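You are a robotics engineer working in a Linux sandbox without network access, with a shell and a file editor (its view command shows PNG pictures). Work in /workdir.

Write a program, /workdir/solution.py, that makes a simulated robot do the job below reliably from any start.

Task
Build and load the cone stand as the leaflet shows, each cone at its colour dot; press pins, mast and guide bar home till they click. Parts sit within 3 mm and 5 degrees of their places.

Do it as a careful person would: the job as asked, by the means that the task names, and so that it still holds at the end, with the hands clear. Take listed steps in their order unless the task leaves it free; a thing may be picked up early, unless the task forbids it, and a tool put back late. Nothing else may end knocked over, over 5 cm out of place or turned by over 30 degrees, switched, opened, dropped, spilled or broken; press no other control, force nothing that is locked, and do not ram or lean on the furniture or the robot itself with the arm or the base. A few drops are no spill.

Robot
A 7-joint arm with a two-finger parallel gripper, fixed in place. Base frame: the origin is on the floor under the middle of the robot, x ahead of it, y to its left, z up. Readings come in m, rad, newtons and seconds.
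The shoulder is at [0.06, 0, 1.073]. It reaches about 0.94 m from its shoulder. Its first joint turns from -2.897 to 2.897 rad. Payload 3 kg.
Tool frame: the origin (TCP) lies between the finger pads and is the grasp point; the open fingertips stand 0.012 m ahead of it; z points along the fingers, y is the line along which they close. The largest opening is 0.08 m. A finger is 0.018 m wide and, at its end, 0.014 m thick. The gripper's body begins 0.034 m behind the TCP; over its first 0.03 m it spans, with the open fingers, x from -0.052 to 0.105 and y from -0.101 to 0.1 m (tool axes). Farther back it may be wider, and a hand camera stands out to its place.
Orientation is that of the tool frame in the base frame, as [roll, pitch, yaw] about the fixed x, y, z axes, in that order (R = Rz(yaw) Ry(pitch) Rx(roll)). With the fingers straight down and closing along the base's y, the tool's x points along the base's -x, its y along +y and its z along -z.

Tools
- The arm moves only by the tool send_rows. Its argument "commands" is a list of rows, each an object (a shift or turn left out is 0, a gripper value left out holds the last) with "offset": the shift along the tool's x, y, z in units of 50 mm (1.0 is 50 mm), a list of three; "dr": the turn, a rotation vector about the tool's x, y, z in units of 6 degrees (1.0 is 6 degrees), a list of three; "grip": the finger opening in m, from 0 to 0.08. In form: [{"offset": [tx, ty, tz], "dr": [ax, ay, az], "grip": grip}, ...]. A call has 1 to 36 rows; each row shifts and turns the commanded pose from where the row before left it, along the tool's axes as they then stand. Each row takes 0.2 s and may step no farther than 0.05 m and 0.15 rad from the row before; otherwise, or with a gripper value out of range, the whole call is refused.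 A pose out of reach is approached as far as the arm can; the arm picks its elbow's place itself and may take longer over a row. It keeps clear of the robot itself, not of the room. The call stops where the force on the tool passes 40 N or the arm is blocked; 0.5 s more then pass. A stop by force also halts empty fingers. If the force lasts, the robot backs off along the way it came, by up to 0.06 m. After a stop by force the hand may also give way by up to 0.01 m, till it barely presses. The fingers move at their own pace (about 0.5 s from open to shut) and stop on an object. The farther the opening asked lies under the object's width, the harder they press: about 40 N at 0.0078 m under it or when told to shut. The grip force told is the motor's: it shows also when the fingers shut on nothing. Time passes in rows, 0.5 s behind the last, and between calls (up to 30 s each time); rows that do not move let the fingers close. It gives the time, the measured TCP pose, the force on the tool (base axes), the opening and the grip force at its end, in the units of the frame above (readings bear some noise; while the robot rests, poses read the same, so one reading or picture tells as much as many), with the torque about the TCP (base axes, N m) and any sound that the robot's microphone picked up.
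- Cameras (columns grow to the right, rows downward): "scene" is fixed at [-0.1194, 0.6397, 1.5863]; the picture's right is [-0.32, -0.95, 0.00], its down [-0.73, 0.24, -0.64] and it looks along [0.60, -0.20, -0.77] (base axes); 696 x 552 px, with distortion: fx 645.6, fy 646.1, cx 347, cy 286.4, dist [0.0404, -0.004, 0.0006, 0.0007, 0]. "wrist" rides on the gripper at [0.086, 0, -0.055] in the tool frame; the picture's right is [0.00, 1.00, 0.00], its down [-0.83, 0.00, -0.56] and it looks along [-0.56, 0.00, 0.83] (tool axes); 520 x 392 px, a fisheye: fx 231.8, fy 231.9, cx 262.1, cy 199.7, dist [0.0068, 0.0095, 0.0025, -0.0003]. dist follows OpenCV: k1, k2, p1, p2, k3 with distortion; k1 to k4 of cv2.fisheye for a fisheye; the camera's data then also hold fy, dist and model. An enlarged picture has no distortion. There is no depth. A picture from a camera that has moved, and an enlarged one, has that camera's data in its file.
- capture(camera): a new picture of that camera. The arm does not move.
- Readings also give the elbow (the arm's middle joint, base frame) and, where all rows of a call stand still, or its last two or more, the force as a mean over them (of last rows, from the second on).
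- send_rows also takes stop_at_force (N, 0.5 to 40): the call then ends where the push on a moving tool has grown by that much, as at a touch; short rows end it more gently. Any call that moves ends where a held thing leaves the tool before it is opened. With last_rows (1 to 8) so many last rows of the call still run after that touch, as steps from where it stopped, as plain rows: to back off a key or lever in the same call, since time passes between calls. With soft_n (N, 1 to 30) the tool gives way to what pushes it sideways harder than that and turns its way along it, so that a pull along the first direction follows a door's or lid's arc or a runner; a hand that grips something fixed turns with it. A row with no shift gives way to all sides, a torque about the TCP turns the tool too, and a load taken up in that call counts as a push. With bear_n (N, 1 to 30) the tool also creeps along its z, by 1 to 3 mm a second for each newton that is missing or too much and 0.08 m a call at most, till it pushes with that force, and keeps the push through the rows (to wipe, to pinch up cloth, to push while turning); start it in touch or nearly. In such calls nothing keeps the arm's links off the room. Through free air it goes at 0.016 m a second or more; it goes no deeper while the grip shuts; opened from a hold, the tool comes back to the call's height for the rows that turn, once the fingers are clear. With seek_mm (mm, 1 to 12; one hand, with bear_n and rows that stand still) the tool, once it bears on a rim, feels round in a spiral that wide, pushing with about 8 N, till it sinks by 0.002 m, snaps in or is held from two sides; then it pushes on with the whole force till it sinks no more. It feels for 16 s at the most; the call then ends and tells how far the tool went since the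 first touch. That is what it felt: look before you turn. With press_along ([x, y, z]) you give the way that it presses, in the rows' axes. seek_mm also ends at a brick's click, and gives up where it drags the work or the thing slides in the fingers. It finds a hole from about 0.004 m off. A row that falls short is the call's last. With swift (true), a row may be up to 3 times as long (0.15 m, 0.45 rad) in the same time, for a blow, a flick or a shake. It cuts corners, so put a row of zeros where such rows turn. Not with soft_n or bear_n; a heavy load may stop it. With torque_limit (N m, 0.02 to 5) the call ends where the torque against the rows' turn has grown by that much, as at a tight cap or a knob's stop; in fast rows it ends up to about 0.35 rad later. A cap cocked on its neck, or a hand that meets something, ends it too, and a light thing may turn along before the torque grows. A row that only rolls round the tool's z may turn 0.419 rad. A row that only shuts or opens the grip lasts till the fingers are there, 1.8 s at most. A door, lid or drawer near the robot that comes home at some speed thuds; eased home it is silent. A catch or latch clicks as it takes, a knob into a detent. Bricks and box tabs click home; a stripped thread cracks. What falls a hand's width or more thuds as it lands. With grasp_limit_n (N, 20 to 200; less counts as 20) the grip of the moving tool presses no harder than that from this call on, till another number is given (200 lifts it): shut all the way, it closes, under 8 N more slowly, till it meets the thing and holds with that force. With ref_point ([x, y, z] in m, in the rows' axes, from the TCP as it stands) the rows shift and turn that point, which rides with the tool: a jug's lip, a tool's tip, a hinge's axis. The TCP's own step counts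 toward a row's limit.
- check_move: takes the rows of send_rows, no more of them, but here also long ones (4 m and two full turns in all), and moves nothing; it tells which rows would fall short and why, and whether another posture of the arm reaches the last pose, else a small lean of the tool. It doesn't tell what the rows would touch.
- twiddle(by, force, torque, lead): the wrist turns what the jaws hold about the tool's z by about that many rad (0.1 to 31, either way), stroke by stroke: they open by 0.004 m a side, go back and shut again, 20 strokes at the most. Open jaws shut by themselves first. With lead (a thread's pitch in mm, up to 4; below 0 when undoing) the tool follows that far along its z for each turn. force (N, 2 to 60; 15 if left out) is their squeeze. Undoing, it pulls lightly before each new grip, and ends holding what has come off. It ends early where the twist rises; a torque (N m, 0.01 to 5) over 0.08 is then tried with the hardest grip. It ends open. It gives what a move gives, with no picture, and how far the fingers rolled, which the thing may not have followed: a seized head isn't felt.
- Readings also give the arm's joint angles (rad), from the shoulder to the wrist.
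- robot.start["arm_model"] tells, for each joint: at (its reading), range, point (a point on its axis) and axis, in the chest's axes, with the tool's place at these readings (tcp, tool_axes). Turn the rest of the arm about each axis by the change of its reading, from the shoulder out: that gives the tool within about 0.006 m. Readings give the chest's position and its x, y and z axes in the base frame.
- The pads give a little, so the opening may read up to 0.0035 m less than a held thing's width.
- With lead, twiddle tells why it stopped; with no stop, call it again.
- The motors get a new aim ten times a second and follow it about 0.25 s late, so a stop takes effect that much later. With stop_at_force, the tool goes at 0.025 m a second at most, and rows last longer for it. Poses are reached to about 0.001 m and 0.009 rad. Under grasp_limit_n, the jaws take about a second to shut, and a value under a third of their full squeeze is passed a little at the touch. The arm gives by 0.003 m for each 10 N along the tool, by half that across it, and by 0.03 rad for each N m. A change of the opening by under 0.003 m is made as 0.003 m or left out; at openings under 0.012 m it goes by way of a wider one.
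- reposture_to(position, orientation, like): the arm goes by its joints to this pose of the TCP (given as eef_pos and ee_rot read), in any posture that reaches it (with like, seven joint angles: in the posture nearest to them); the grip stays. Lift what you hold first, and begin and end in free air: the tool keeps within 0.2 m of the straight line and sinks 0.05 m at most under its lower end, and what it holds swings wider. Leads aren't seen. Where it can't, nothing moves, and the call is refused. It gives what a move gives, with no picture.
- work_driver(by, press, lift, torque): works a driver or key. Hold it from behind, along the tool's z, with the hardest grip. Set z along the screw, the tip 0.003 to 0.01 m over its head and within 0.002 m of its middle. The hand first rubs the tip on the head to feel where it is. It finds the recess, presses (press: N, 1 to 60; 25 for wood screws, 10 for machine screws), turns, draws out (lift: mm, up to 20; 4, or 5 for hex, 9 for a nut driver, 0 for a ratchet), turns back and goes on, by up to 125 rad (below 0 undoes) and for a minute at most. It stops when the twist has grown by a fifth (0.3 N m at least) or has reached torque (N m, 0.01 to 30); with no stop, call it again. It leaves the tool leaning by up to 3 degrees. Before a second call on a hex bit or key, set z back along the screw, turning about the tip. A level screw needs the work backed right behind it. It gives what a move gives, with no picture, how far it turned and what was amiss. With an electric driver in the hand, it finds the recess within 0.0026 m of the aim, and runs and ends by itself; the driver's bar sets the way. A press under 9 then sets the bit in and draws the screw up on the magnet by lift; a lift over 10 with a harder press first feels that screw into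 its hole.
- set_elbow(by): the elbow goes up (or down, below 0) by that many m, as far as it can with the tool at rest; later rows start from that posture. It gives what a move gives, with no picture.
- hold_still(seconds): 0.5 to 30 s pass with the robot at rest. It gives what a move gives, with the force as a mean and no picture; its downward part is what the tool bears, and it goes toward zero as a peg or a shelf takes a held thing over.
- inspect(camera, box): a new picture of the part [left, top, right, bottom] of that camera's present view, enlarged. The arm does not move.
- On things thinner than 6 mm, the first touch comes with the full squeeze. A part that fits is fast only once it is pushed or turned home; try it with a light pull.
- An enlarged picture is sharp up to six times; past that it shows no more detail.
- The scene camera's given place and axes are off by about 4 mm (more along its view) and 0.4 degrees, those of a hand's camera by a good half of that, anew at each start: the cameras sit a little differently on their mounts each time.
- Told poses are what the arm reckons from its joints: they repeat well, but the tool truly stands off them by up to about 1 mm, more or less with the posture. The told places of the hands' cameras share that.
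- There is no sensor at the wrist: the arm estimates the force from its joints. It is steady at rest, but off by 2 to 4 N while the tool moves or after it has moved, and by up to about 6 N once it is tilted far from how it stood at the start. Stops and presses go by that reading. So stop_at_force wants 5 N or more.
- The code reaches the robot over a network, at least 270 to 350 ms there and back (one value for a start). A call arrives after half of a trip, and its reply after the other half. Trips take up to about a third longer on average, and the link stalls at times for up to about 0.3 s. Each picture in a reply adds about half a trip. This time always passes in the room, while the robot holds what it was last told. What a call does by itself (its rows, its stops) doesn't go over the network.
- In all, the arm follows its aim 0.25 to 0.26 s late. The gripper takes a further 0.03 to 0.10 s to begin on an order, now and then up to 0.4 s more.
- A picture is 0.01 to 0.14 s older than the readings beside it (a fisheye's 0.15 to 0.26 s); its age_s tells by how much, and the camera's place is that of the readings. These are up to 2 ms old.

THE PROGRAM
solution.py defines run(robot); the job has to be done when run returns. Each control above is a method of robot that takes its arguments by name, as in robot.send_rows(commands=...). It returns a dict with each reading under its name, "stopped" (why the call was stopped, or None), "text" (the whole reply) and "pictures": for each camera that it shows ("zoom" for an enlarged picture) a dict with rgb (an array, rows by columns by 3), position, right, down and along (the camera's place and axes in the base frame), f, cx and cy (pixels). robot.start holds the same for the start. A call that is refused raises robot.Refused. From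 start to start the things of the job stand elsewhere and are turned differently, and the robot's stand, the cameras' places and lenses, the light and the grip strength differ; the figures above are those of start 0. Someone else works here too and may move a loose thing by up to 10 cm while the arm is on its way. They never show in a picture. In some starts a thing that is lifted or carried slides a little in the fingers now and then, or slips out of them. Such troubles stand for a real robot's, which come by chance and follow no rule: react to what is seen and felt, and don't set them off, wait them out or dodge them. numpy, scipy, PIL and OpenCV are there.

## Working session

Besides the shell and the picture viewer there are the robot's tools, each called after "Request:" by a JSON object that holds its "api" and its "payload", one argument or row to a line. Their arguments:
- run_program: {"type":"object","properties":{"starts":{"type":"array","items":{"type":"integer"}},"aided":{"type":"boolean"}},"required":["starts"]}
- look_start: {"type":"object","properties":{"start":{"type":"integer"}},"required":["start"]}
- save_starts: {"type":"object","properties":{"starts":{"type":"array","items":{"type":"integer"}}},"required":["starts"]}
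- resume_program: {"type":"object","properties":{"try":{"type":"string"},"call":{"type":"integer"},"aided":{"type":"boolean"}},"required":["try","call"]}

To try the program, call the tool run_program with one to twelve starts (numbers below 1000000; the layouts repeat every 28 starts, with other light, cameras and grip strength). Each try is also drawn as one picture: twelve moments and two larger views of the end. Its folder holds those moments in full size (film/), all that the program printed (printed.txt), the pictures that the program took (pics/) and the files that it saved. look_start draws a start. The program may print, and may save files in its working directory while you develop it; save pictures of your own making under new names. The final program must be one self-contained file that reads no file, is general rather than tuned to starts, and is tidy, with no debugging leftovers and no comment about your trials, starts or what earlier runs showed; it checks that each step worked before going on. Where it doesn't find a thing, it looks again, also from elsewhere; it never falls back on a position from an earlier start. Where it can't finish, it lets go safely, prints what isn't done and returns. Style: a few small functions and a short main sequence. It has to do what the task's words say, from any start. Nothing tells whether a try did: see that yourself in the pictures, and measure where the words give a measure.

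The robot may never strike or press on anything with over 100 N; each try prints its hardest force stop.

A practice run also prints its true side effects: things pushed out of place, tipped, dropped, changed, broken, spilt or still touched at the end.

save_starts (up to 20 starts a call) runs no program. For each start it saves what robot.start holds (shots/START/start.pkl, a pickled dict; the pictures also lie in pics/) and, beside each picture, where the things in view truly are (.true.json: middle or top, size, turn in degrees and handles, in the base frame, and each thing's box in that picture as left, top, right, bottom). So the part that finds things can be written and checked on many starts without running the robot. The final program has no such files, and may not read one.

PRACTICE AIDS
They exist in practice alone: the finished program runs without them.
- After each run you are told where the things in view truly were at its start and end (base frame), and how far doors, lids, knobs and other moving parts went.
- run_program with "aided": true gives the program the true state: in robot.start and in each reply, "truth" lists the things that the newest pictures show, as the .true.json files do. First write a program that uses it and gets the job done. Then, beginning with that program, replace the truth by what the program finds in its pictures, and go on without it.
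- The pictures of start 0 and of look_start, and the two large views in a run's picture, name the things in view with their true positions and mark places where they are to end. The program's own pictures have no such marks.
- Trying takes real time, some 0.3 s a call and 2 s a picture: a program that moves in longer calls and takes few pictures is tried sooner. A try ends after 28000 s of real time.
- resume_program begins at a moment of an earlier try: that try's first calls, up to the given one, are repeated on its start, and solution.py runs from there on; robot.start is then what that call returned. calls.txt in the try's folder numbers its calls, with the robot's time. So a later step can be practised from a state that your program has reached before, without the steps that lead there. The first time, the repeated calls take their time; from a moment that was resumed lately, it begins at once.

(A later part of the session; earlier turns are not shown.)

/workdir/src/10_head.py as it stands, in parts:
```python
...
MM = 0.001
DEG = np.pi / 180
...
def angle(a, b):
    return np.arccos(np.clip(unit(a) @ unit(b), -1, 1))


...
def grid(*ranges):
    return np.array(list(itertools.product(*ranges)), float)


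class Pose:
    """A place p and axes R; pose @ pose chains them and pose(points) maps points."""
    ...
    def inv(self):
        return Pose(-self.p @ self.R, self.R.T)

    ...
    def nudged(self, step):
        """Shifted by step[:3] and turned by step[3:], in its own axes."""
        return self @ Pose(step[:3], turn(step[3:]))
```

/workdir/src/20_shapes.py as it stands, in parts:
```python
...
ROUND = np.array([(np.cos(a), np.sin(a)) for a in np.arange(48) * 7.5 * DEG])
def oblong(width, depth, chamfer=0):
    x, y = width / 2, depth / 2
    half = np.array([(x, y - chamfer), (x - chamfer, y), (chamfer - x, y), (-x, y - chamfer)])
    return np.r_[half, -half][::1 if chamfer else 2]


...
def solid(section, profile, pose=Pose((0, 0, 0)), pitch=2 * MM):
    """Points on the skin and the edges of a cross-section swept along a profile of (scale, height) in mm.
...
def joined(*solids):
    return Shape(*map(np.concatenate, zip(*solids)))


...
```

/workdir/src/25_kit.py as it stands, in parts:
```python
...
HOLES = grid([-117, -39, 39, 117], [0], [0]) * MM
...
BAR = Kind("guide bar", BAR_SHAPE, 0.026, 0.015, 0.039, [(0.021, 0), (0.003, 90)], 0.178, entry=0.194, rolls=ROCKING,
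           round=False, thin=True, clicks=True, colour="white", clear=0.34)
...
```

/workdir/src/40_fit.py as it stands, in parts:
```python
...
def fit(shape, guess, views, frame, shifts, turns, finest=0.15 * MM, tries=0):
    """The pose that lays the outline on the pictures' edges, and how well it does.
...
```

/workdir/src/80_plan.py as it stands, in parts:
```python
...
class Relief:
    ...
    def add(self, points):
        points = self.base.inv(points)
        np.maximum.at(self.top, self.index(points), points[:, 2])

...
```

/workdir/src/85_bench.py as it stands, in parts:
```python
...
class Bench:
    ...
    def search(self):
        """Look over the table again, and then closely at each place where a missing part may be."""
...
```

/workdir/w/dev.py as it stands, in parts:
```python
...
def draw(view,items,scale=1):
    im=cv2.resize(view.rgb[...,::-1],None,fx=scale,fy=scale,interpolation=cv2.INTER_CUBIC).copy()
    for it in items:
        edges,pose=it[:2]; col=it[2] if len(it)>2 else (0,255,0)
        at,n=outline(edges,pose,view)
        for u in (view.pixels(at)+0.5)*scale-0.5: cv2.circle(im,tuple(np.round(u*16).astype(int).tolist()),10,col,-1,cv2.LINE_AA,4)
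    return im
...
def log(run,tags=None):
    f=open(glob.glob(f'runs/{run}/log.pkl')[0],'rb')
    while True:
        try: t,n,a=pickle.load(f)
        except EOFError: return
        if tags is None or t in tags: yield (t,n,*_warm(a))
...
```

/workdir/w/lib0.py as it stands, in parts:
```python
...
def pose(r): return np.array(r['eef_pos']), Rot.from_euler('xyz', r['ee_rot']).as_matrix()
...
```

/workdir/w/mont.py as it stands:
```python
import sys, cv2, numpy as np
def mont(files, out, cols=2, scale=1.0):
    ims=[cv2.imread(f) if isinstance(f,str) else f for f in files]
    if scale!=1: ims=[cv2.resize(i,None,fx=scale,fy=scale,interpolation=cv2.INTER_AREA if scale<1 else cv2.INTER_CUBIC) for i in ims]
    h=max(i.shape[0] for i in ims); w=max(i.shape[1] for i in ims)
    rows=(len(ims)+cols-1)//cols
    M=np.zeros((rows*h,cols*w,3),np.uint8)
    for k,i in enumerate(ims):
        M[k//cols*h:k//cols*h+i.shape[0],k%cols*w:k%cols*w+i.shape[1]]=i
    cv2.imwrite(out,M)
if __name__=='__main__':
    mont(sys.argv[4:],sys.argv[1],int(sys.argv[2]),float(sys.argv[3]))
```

View /workdir/w/a.png

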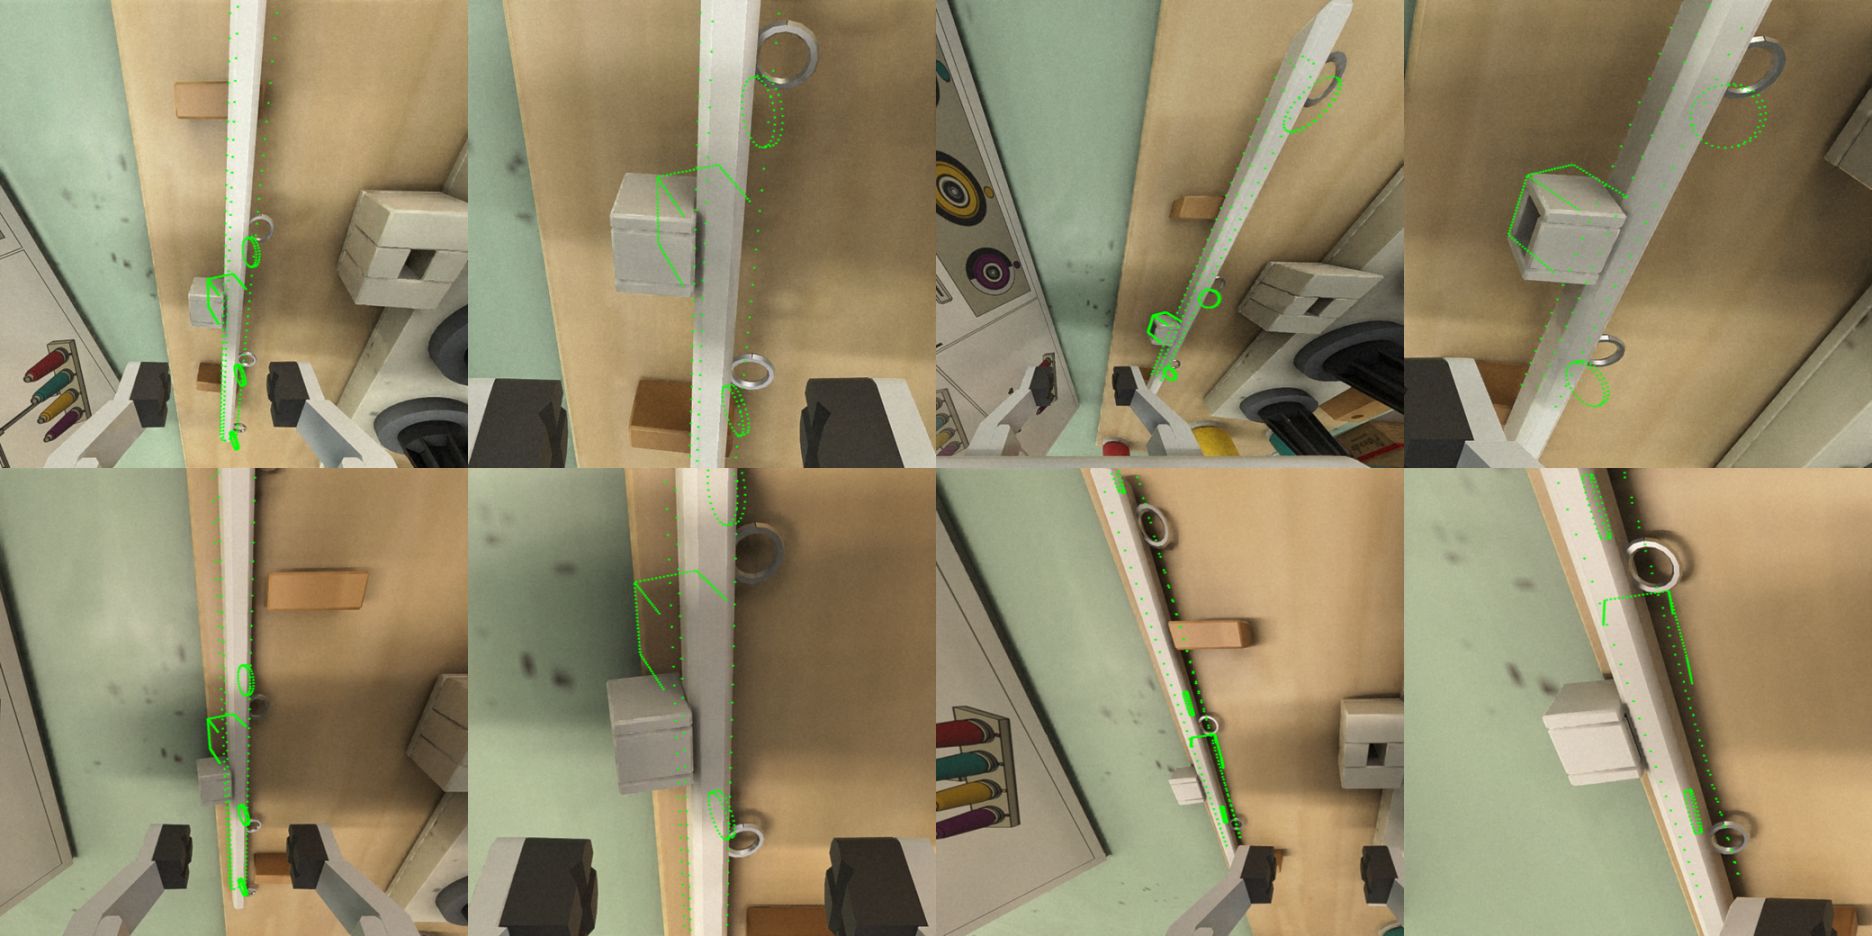

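```bash
cd /workdir; cat > w/t47.py <<'E'
exec(open('w/dev.py').read())
from scipy.optimize import minimize
def bar(w=12,h=10,c=2.5,z=21.6,L=130,sw=19.4,sd=15.4,sh=17,ri=4.4,ro=5.9,rt=0.7,rz=31.7,pitch=5):
    return joined(solid(oblong(w,h,c),[(0,-L),(1,-L),(1,L),(0,L)],Pose(Z*z*MM,np.c_[Y,Z,X]),pitch*MM),
      solid(oblong(sw,sd),[(0,0),(1,0),(1,sh),(0,sh)],pitch=MM),
      *(solid(ROUND[::3],[(ri,rt),(ri,-rt),(ro,-rt),(ro,rt),(ri,rt),(ri,-rt)],Pose(hole+Z*rz*MM,np.c_[Z,X,Y])) for hole in HOLES))
if __name__=='__main__' and 't47' in sys.argv[0]:
  S=bar(); ims=[]; out=[]
  for run in ('037_start118','037_start119'):
    t,n,vs,a,b=[x for x in log(run,['pick']) if x[3].kind is BAR][-1]; t0=time.time()
    piv=Pose(Z*0.0216); R=[]
    for roll,al in grid((60,90,120,-60,-90,-120),np.arange(-40,41,10)):
        g=b.pose@piv.nudged(np.array([al*MM,0,0,roll*DEG,0,0]))@piv.inv
        R.append((*fit(S,g,vs,g@piv,(5,4,4),(12,1,1),0.4*MM),roll,al))
    R.sort(key=lambda r:-r[1]); print([(round(r[1],2),r[2],r[3]) for r in R[:6]],time.time()-t0)
    p,q=fit(S,R[0][0],vs,R[0][0]@piv,(2,2,2),(4,.5,.5),tries=8); print(q,angle(p.axis,Z)/DEG)
    out.append((run,n,p.p,p.R)); ims+=[draw(v,[(S,p)],1.5) for v in (vs[1],vs[3],vs[2])]
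  pickle.dump(out,open('w/lyingbar.pkl','wb')); mont(ims,'w/a.png',3,0.85)
E
python3 w/t47.py
```

```text
[(0.5, np.float64(-90.0), np.float64(0.0)), (0.49, np.float64(-60.0), np.float64(0.0)), (0.49, np.float64(-60.0), np.float64(-10.0)), (0.49, np.float64(-60.0), np.float64(-20.0)), (0.44, np.float64(-90.0), np.float64(-10.0)), (0.31, np.float64(-60.0), np.float64(40.0))] 5.437310695648193
0.27421288044698633 93.3483567734862
[(0.54, np.float64(60.0), np.float64(0.0)), (0.53, np.float64(60.0), np.float64(-10.0)), (0.53, np.float64(90.0), np.float64(-20.0)), (0.53, np.float64(60.0), np.float64(-20.0)), (0.44, np.float64(90.0), np.float64(-10.0)), (0.37, np.float64(120.0), np.float64(0.0))] 5.512829542160034
0.2922207149009274 101.88535893705382
```

View /workdir/w/a.png

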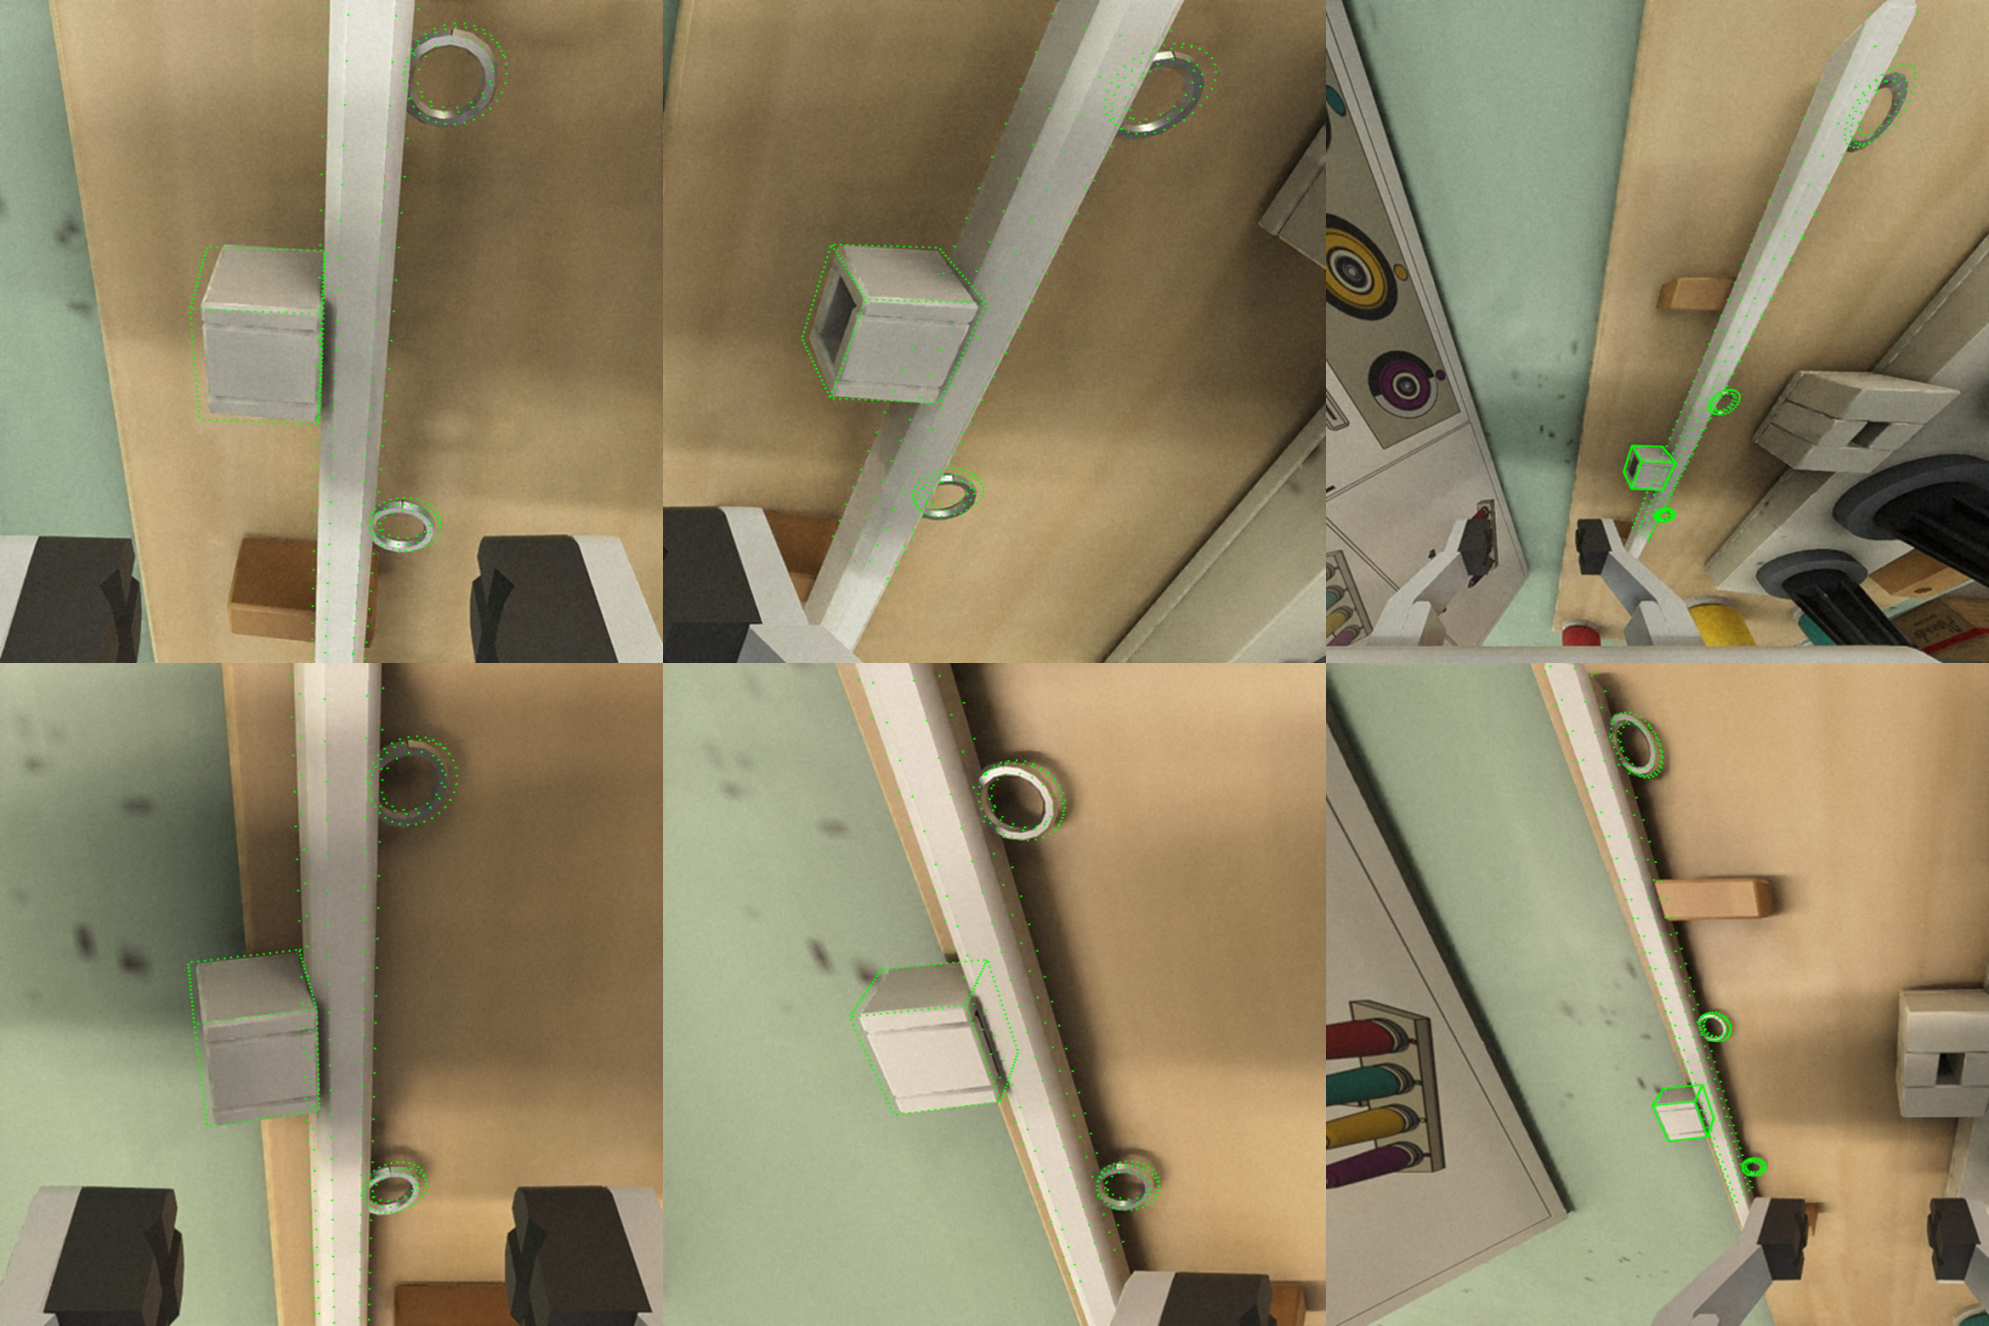

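```bash
cd /workdir; cat > w/t48.py <<'E'
exec(open('w/t47.py').read().split("if __name__")[0])
D=[]
for run,n,p,R in pickle.load(open('w/lyingbar.pkl','rb')):
    D.append([[x for x in log(run,['pick']) if x[1]==n][0][2],Pose(p,R)])
for run in ('036_start68','036_start95','036_start114'):
    D+=[[x[2],x[4].pose] for x in log(run,['pick']) if x[3].kind is BAR]
P=dict(w=12,h=8,c=1.5,z=21,L=130,sw=19.2,sd=15.2,sh=16,ri=4.3,ro=5.8,rt=0.7,rz=30.3); piv=Pose(Z*0.021)
def score(P,move=False):
    S=bar(**P); Q=[]
    for d in D:
        p,q=fit(S,d[1],d[0],d[1]@piv,(.7,.7,.7),(2,.2,.2),0.2*MM,tries=3*move); Q.append(q)
        if move: d[1]=p
    return np.average(Q,weights=[3,3]+[1]*(len(D)-2)),Q
for step in (0.8,0.5,0.3,0.2):
    best,Q=score(P,True); best=score(P)[0]
    for k in P:
        for s in (1,-1):
            while True:
                T=dict(P); T[k]=round(T[k]+s*step*(2 if k=='L' else 1),2)
                if T['rt']<0.2 or T['c']<0.1 or T['ro']-T['ri']<0.5: break
                q=score(T)[0]
                if q>best+0.001: best,P=q,T
                else: break
    print(round(best,3),P,np.round(Q,2),flush=True)
S=bar(**P); score(P,True)
base=next(log('036_start68',['survey']))[3]; print(base.inv(D[2][1].p)*1e3,base.inv(D[3][1].p)*1e3)
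mont([draw(v,[(S,d[1])],1.3) for d in D[:3] for v in (d[0][1],d[0][3])],'w/a.png',3,0.9)
E
time python3 w/t48.py
```

```text
0.433 {'w': 12, 'h': 8.8, 'c': 1.5, 'z': 21, 'L': 130, 'sw': 19.2, 'sd': 15.2, 'sh': 16.8, 'ri': 4.3, 'ro': 5.0, 'rt': 0.7, 'rz': 30.3} [0.38 0.43 0.41 0.42 0.4  0.4  0.4  0.38]
0.433 {'w': 12, 'h': 8.8, 'c': 1.5, 'z': 21, 'L': 130, 'sw': 19.2, 'sd': 15.2, 'sh': 16.8, 'ri': 4.3, 'ro': 5.0, 'rt': 0.7, 'rz': 30.3} [0.44 0.47 0.41 0.43 0.4  0.41 0.43 0.39]
0.447 {'w': 12, 'h': 8.8, 'c': 1.8, 'z': 21, 'L': 130.6, 'sw': 19.2, 'sd': 15.5, 'sh': 16.5, 'ri': 4.3, 'ro': 5.0, 'rt': 1.0, 'rz': 30.3} [0.44 0.47 0.41 0.43 0.4  0.41 0.42 0.39]
0.457 {'w': 12, 'h': 9.0, 'c': 1.8, 'z': 20.8, 'L': 130.2, 'sw': 19.2, 'sd': 15.5, 'sh': 16.3, 'ri': 4.5, 'ro': 5.0, 'rt': 1.0, 'rz': 30.1} [0.44 0.48 0.44 0.46 0.42 0.43 0.44 0.42]
[ -9.412  152.1145 -21.5281] [239.8347 -88.9704 -22.1456]
real	1m5.752s
user	2m8.362s
sys	0m0.458s
```

View /workdir/w/a.png

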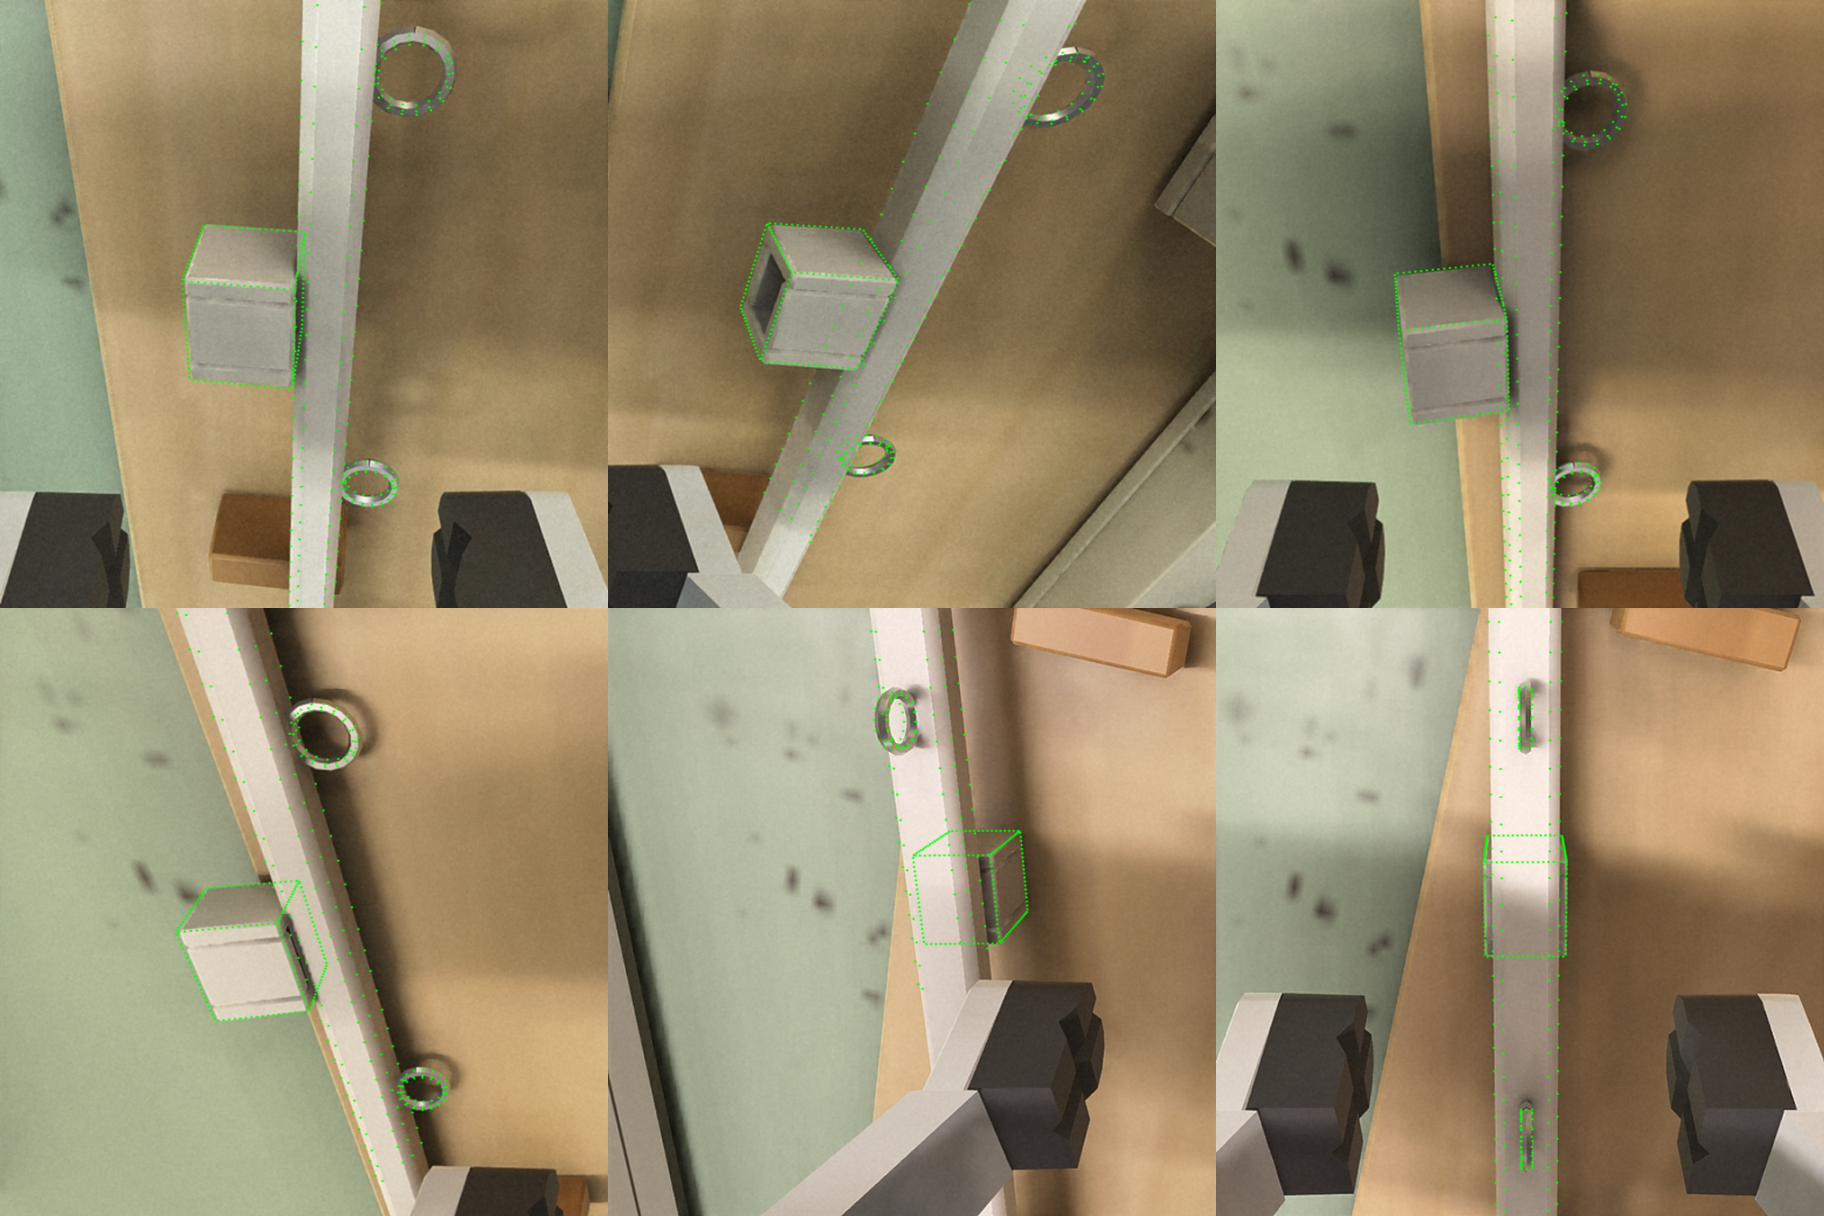

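```bash
cd /workdir; cat > w/t49.py <<'E'
exec(open('w/dev.py').read())
import re
rows=[]
for d in sorted(glob.glob('runs/03[5-7]_*')):
    L=open(d+'/notes.txt').read().split('PICK ')[1:]; done=set()
    for b in L:
        m=re.match(r'felt\((\d+),(\d+),-11\|0\^\S+ cost \S+ rise \d+ (\S+) (\d+)',b)
        if not m: continue
        key=(round(int(m[1])/90),round(int(m[2])/90+.1)); first=key not in done; done.add(key)
        if not first: continue
        pre=b.split('] grip')[0]; post=b.split('] grip')[-1]; g=re.search(r'\] grip (\S+) (\S+)',b); h=re.search(r'hand q (\S+)',b)
        rows.append((int(m[3]),int(m[4]),'left the tool' in pre,float(g[1]) if g else 0,'EMPTY' in b,'left the tool' in post or 'slipped' in post,'limit' in b,float(h[1]) if h else 0))
R=np.array(rows,float); print(len(R),R[:,2].mean(),R[:,4].sum(),R[:,5].sum())
for per in (20,22.5,25.714,30,36,45,60,90):
    z=np.exp(2j*np.pi*R[:,0]/per); ok=R[:,7]>0
    print(per,*[f'{abs(np.mean(z[k]*(c[k]-c[k].mean())))/c[k].std():.2f}@{np.angle(np.mean(z[k]*(c[k]-c[k].mean())))/2/np.pi*per:.0f}' for c,k in ((R[:,2],R[:,3]>0),(R[:,3],R[:,3]>0),(R[:,7],ok))])
print(R[(R[:,4]+R[:,5]+R[:,6])>0][:,[0,1,4,5,6]].tolist())
E
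python3 w/t49.py; python3 - <<'E'
exec(open('/workdir/w/dev.py').read())
ims=[x[2][0].rgb[...,::-1] for x in log('037_start112',['pick','hand']) if x[3].kind is PAD][:3]
mont(ims,'w/a.png',3,1)
E
```

```text
82 0.6707317073170732 3.0 6.0
20 0.04@4 0.09@-8 0.17@5
22.5 0.15@-0 0.10@10 0.15@-5
25.714 0.04@-4 0.01@-10 0.22@-10
30 0.11@7 0.06@-5 0.12@10
36 0.11@-2 0.08@-18 0.04@0
45 0.07@-6 0.09@20 0.30@-19
60 0.07@17 0.08@-8 0.14@18
90 0.08@21 0.12@-23 0.20@-16
[[72.0, 0.0, 0.0, 1.0, 0.0], [60.0, 0.0, 0.0, 1.0, 0.0], [63.0, 10.0, 0.0, 1.0, 0.0], [129.0, 10.0, 0.0, 1.0, 0.0], [131.0, 10.0, 0.0, 1.0, 0.0], [53.0, 0.0, 0.0, 1.0, 0.0], [59.0, 0.0, 1.0, 0.0, 1.0], [21.0, 0.0, 1.0, 0.0, 0.0], [133.0, 10.0, 1.0, 0.0, 0.0]]
```

View /workdir/w/a.png

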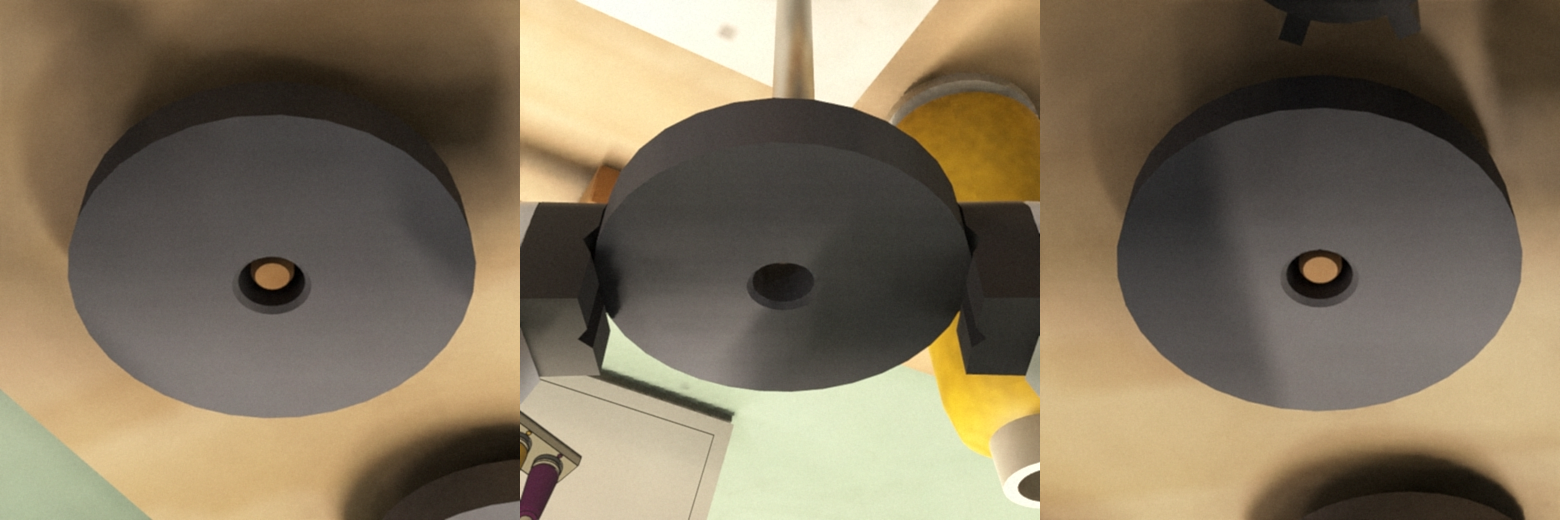

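```bash
cd /workdir && wc -l src/*.py && cat src/10_head.py src/20_shapes.py src/25_kit.py
```

```text
   82 src/10_head.py
   52 src/20_shapes.py
  134 src/25_kit.py
   63 src/30_camera.py
  103 src/40_fit.py
  203 src/50_arm.py
   68 src/60_base.py
  202 src/70_survey.py
  155 src/80_plan.py
  150 src/85_bench.py
  385 src/90_job.py
 1597 total
"""Build and load the overlock cone stand: pins, felt pads, holders, cones, mast, guide bar.

Parts are found with the wrist camera by fitting their outlines, measured again in the hand,
set down by feel and checked by sight.  Lengths are in metres and angles in radians.
"""
import itertools
from collections import namedtuple
from contextlib import suppress
from dataclasses import dataclass

import cv2
import numpy as np
from scipy import ndimage
from scipy.optimize import least_squares
from scipy.spatial import cKDTree
from scipy.spatial.transform import Rotation

MM = 0.001
DEG = np.pi / 180
X, Y, Z = np.eye(3)


class Trouble(Exception):
    """A step did not work."""


# ---------------------------------------------------------------- geometry

def unit(v):
    return v / np.maximum(np.linalg.norm(v, axis=-1, keepdims=True), 1e-12)


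def turn(vector):
    return cv2.Rodrigues(np.asarray(vector, float))[0]


def angle(a, b):
    return np.arccos(np.clip(unit(a) @ unit(b), -1, 1))


def swing(a, b):
    """The shortest rotation that takes direction a to direction b."""
    return turn(unit(np.cross(a, b)) * angle(a, b))


def heading(axis):
    """Axes with this z and a level y."""
    return turn(Z * np.arctan2(axis[1], axis[0])) @ turn(Y * angle(axis, Z))


def grid(*ranges):
    return np.array(list(itertools.product(*ranges)), float)


class Pose:
    """A place p and axes R; pose @ pose chains them and pose(points) maps points."""

    def __init__(self, p, R=np.eye(3)):
        self.p, self.R = np.array(p, float), np.array(R, float)

    def __matmul__(self, other):
        return Pose(self(other.p), self.R @ other.R)

    def __call__(self, points):
        return np.asarray(points) @ self.R.T + self.p

    @property
    def inv(self):
        return Pose(-self.p @ self.R, self.R.T)

    @property
    def axis(self):
        return self.R[:, 2]

    def shifted(self, by):
        return Pose(self.p + by, self.R)

    def nudged(self, step):
        """Shifted by step[:3] and turned by step[3:], in its own axes."""
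        return self @ Pose(step[:3], turn(step[3:]))


# ---------------------------------------------------------------- shapes

Shape = namedtuple("Shape", "skin at along face_a face_b convex sharp")
ROUND = np.array([(np.cos(a), np.sin(a)) for a in np.arange(48) * 7.5 * DEG])


def oblong(width, depth, chamfer=0):
    x, y = width / 2, depth / 2
    half = np.array([(x, y - chamfer), (x - chamfer, y), (chamfer - x, y), (-x, y - chamfer)])
    return np.r_[half, -half][::1 if chamfer else 2]


def dotted(start, end, pitch):
    count = max(int(np.ceil(np.linalg.norm(end - start, axis=-1).max() / pitch)), 1)
    return np.linspace(start, end, 2 * count + 1)[1::2]


def solid(section, profile, pose=Pose((0, 0, 0)), pitch=2 * MM):
    """Points on the skin and the edges of a cross-section swept along a profile of (scale, height) in mm.

    The profile runs up the outside.  Its first and last entries only tell how the faces go on.
    """
    rings = np.array([np.c_[section * s, np.full(len(section), z)] for s, z in profile]) * MM
    after = np.roll(rings, -1, 1)
    faces = unit(np.cross(after[:-1] - rings[1:], after[1:] - rings[:-1]))
    found = []

    def add(start, end, a, b, convex):
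        found.extend((at, unit(end - start), a, b, convex, a @ b < 0.8) for at in dotted(start, end, pitch))

    for i, j in itertools.product(range(1, len(rings) - 1), range(len(section))):
        below, above = faces[i - 1, j], faces[i, j]
        add(rings[i, j], after[i, j], below, above, (rings[i + 1, j] - rings[i, j]) @ below < 0)
        if i < len(rings) - 2 and profile[i + 1][1] > profile[i][1]:
            add(rings[i, j], rings[i + 1, j], faces[i, j - 1], above, True)
    loops = dotted(rings, after, pitch).swapaxes(0, 1)
    skin = np.concatenate([dotted(a, b, pitch).reshape(-1, 3) for a, b in zip(loops, loops[1:])])
    skin = skin[np.unique(np.round(2 * skin / pitch), axis=0, return_index=True)[1]]
    at, along, a, b, convex, sharp = map(np.array, zip(*found))
    return Shape(pose(skin), pose(at), along @ pose.R.T, a @ pose.R.T, b @ pose.R.T, convex, sharp)


def joined(*solids):
    return Shape(*map(np.concatenate, zip(*solids)))


def block(x, y, z, pitch=4):
    """Points on the faces of a box that spans the given ranges in mm."""
    points = grid(*(np.linspace(a, b, int(np.ceil((b - a) / pitch)) + 1) for a, b in (x, y, z)))
    return points[(points == points.min(0)).any(1) | (points == points.max(0)).any(1)] * MM


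# ---------------------------------------------------------------- the kit

# The base's frame has its origin in the middle of its top, x along the row of holes and y toward the mast.
# A part's own frame has its origin under its foot and z along its axis.
BOARD, TABLE, TABLE_EDGE = -22 * MM, -32 * MM, -195 * MM
HOLES = grid([-117, -39, 39, 117], [0], [0]) * MM
DOTS = HOLES - 34.5 * MM * Y
SOCKET = np.array([0, 58, 0]) * MM
RACK = grid([-135, -85, -35, 15], [-101], [-21.5]) * MM
PEGS = grid([235, 327], [39, 129], [-15]) * MM
STAND = np.array([165, 129, -22]) * MM
FIXTURES = np.r_[block((-392, 392), (-152, 172), (-23, -22), 2), block((-156, 156), (-41, 41), (-1, 0), 2),
                 block((-20, 20), (41, 74), (9, 10), 2), block((-152, 32), (-113, -89), (-11, -10), 2),
                 block((152, 178), (116, 142), (1, 2), 2), block((-113, -101), (122, 146), (-5, -4), 2),
                 block((41, 53), (122, 146), (-5, -4), 2),
                 *(peg + block((-4, 4), (-4, 4), (7, 8), 2) for peg in PEGS)]

PIN_SHAPE = solid(ROUND, [(0, 0), (3, 0), (4, 1.3), (4, 82.7), (2.4, 85), (0, 85)])
PAD_SHAPE, SQUASHED_PAD = (solid(ROUND * (1, squash), [(4.5, 1), (5.5, 0), (28, 0), (28, 8), (5.5, 8), (4.5, 7)])
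                           for squash in (1, 0.94))
HOLDER_SHAPE = joined(solid(ROUND, [(4.4, 1), (4.4, 0), (18, 0), (18, 6), (12.5, 40), (12.4, 40.5)]),
                      solid(ROUND, [(10.5, 39), (10.5, 40), (4.4, 40), (4.4, 39)]))
CONE_SHAPE = solid(ROUND, [(0, 0), (26.3, 0), (26.3, 6), (27.6, 16.8), (21.3, 91), (12.2, 101.5), (11.5, 110),
                           (8.4, 110), (8.4, 100)])
MAST_SHAPE = solid(oblong(12, 8, 1), [(0, 0), (0.8, 0), (1, 1), (1, 209), (0.8, 210), (0, 210)])
BAR_SHAPE = joined(solid(oblong(12, 5), [(0, -130), (1, -130), (1, 130), (0, 130)],
                         Pose(Z * 21.6 * MM, np.c_[Y, Z, X]), 5 * MM),
                   solid(oblong(19.4, 15.4), [(0, 0), (1, 0), (1, 17), (1, 18)], pitch=MM),
                   *(solid(ROUND[::3], [(4.4, -0.7), (5.9, -0.7), (5.9, 0.7), (4.4, 0.7)],
                           Pose(hole + Z * 31.7 * MM, np.c_[Z, X, Y])) for hole in HOLES))

# Colours: log red over green, log blue over green and log brightness, each against the board's wood, and tolerances.
COLOURS = {"table": ((-0.21, 0.08, -0.2), (0.09, 0.12, 0.7)), "green": ((-1.0, -0.3, -1.2), (0.55, 0.3, 0.9)),
           "white": ((-0.11, 0.19, 0.2), (0.08, 0.09, 0.22)), "grey": ((-0.11, 0.25, -0.3), (0.08, 0.08, 0.25)),
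           "black": ((-0.03, 0.12, -1.8), (0.22, 0.22, 0.9)),
           "purple": ((0.65, 0.8, -0.85), (0.35, 0.38, 0.8)), "yellow": ((0.12, -0.95, -0.6), (0.2, 0.5, 0.8)),
           "teal": ((-0.87, 0.17, -0.75), (0.42, 0.2, 0.8)), "red": ((1.0, 0.14, -1.1), (0.45, 0.22, 0.8))}


@dataclass(eq=False)
class Kind:
    name: str
    shape: Shape
    length: float
    width: float
    opening: float  # of the fingers, to take it
    grips: list  # where it can be held, best first: how far over its foot, and from how many degrees round its axis
    seat: float  # how far over the base its foot ends
    entry: float = 70 * MM  # how far over the base its foot first meets what it goes onto or into
    slide: float = 0  # how far it may be left to slide down by itself
    sunk: float = 0  # how much of it is hidden where it stands
    squeezes: tuple = (0,)  # the openings that may hold it, to be tried in turn
    rolls: tuple = (0,)  # how far it lets the closing fingers rock it, in degrees
    round: bool = True
    thin: bool = False
    clicks: bool = False
    reversible: bool = False
    colour: str = None
    clear: float = 0.6  # how well its outline fits a close picture
    held: Shape = None  # its shape in the fingers, if they squash it

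    @property
    def spins(self):
        """The turns round its axis that leave it as it was."""
        count = 24 if self.round else 2
        return [Pose((0, 0, 0), turn(Z * 2 * np.pi * i / count)) for i in range(count)]

    @property
    def long_way(self):
        return np.eye(3)[np.ptp(self.shape.skin, axis=0).argmax()]


ROCKING = (0, 10, -10, 20, -20)
PIN = Kind("pin", PIN_SHAPE, 0.085, 0.008, 0.024, [(0.075, 0), (0.045, 0), (0.012, 0)], -0.015, entry=0, sunk=0.018,
           thin=True, clicks=True, clear=0.7)
PAD = Kind("felt pad", PAD_SHAPE, 0.008, 0.056, 0.08, [(0.009, 0)], 0, slide=0.045, reversible=True,
           squeezes=(0.052, 0.0515, 0.051, 0.05, 0.049), colour="grey", held=SQUASHED_PAD)
HOLDER = Kind("holder", HOLDER_SHAPE, 0.04, 0.033, 0.057, [(0.028, 0), (0.012, 0)], 0.008, slide=0.035, rolls=ROCKING,
              colour="black")
CONES = [Kind(colour + " cone", CONE_SHAPE, 0.11, 0.046, 0.07, [(0.083, 0), (0.055, 0)], 0.008, slide=0.003,
              colour=colour) for colour in ("purple", "yellow", "teal", "red")]
MAST = Kind("mast", MAST_SHAPE, 0.21, 0.012, 0.03, grid((0.198, 0.15, 0.11), (0, 90)), -0.016, entry=0.01, sunk=0.036,
            round=False, thin=True, clicks=True, reversible=True, clear=0.48)
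BAR = Kind("guide bar", BAR_SHAPE, 0.026, 0.015, 0.039, [(0.021, 0), (0.003, 90)], 0.178, entry=0.194, rolls=ROCKING,
           round=False, thin=True, clicks=True, colour="white", clear=0.34)


@dataclass(eq=False)
class Part:
    kind: Kind
    pose: Pose

    @property
    def middle(self):
        return self.pose(Z * self.kind.length / 2)

    @property
    def upright(self):
        return self.pose.axis[2] > 0.95

    @property
    def planted(self):
        return self.upright and self.kind.sunk > 0

    @property
    def lying(self):
        return abs(self.pose.axis[2]) < 0.7

    @property
    def flipped(self):
        return Part(self.kind, self.pose @ Pose(Z * self.kind.length, turn(X * np.pi)))

    @property
    def ends(self):
        """The part and, if either end may go first, the part turned over."""
        return [self, self.flipped][:1 + self.kind.reversible]

    @property
    def skin(self):
        return self.pose(self.kind.shape.skin)

    @property
    def core(self):
        """Points on a line through the part, the long way."""
        skin, way = self.skin, self.pose.R @ self.kind.long_way
        return skin.mean(0) + np.outer(np.linspace(-0.45, 0.45, 31), way) * np.ptp(skin @ way)

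    def sits_at(self, target):
        """Only a cone has play to the side, so for the others a miss that way is mostly the camera's."""
        miss = (self.middle - target.middle) * (1 if self.kind in CONES else (0.5, 0.5, 1))
        return self.kind is target.kind and np.linalg.norm(miss) < 2.6 * MM and any(
            angle(end.pose.axis, target.pose.axis) < 4 * DEG for end in self.ends)
```

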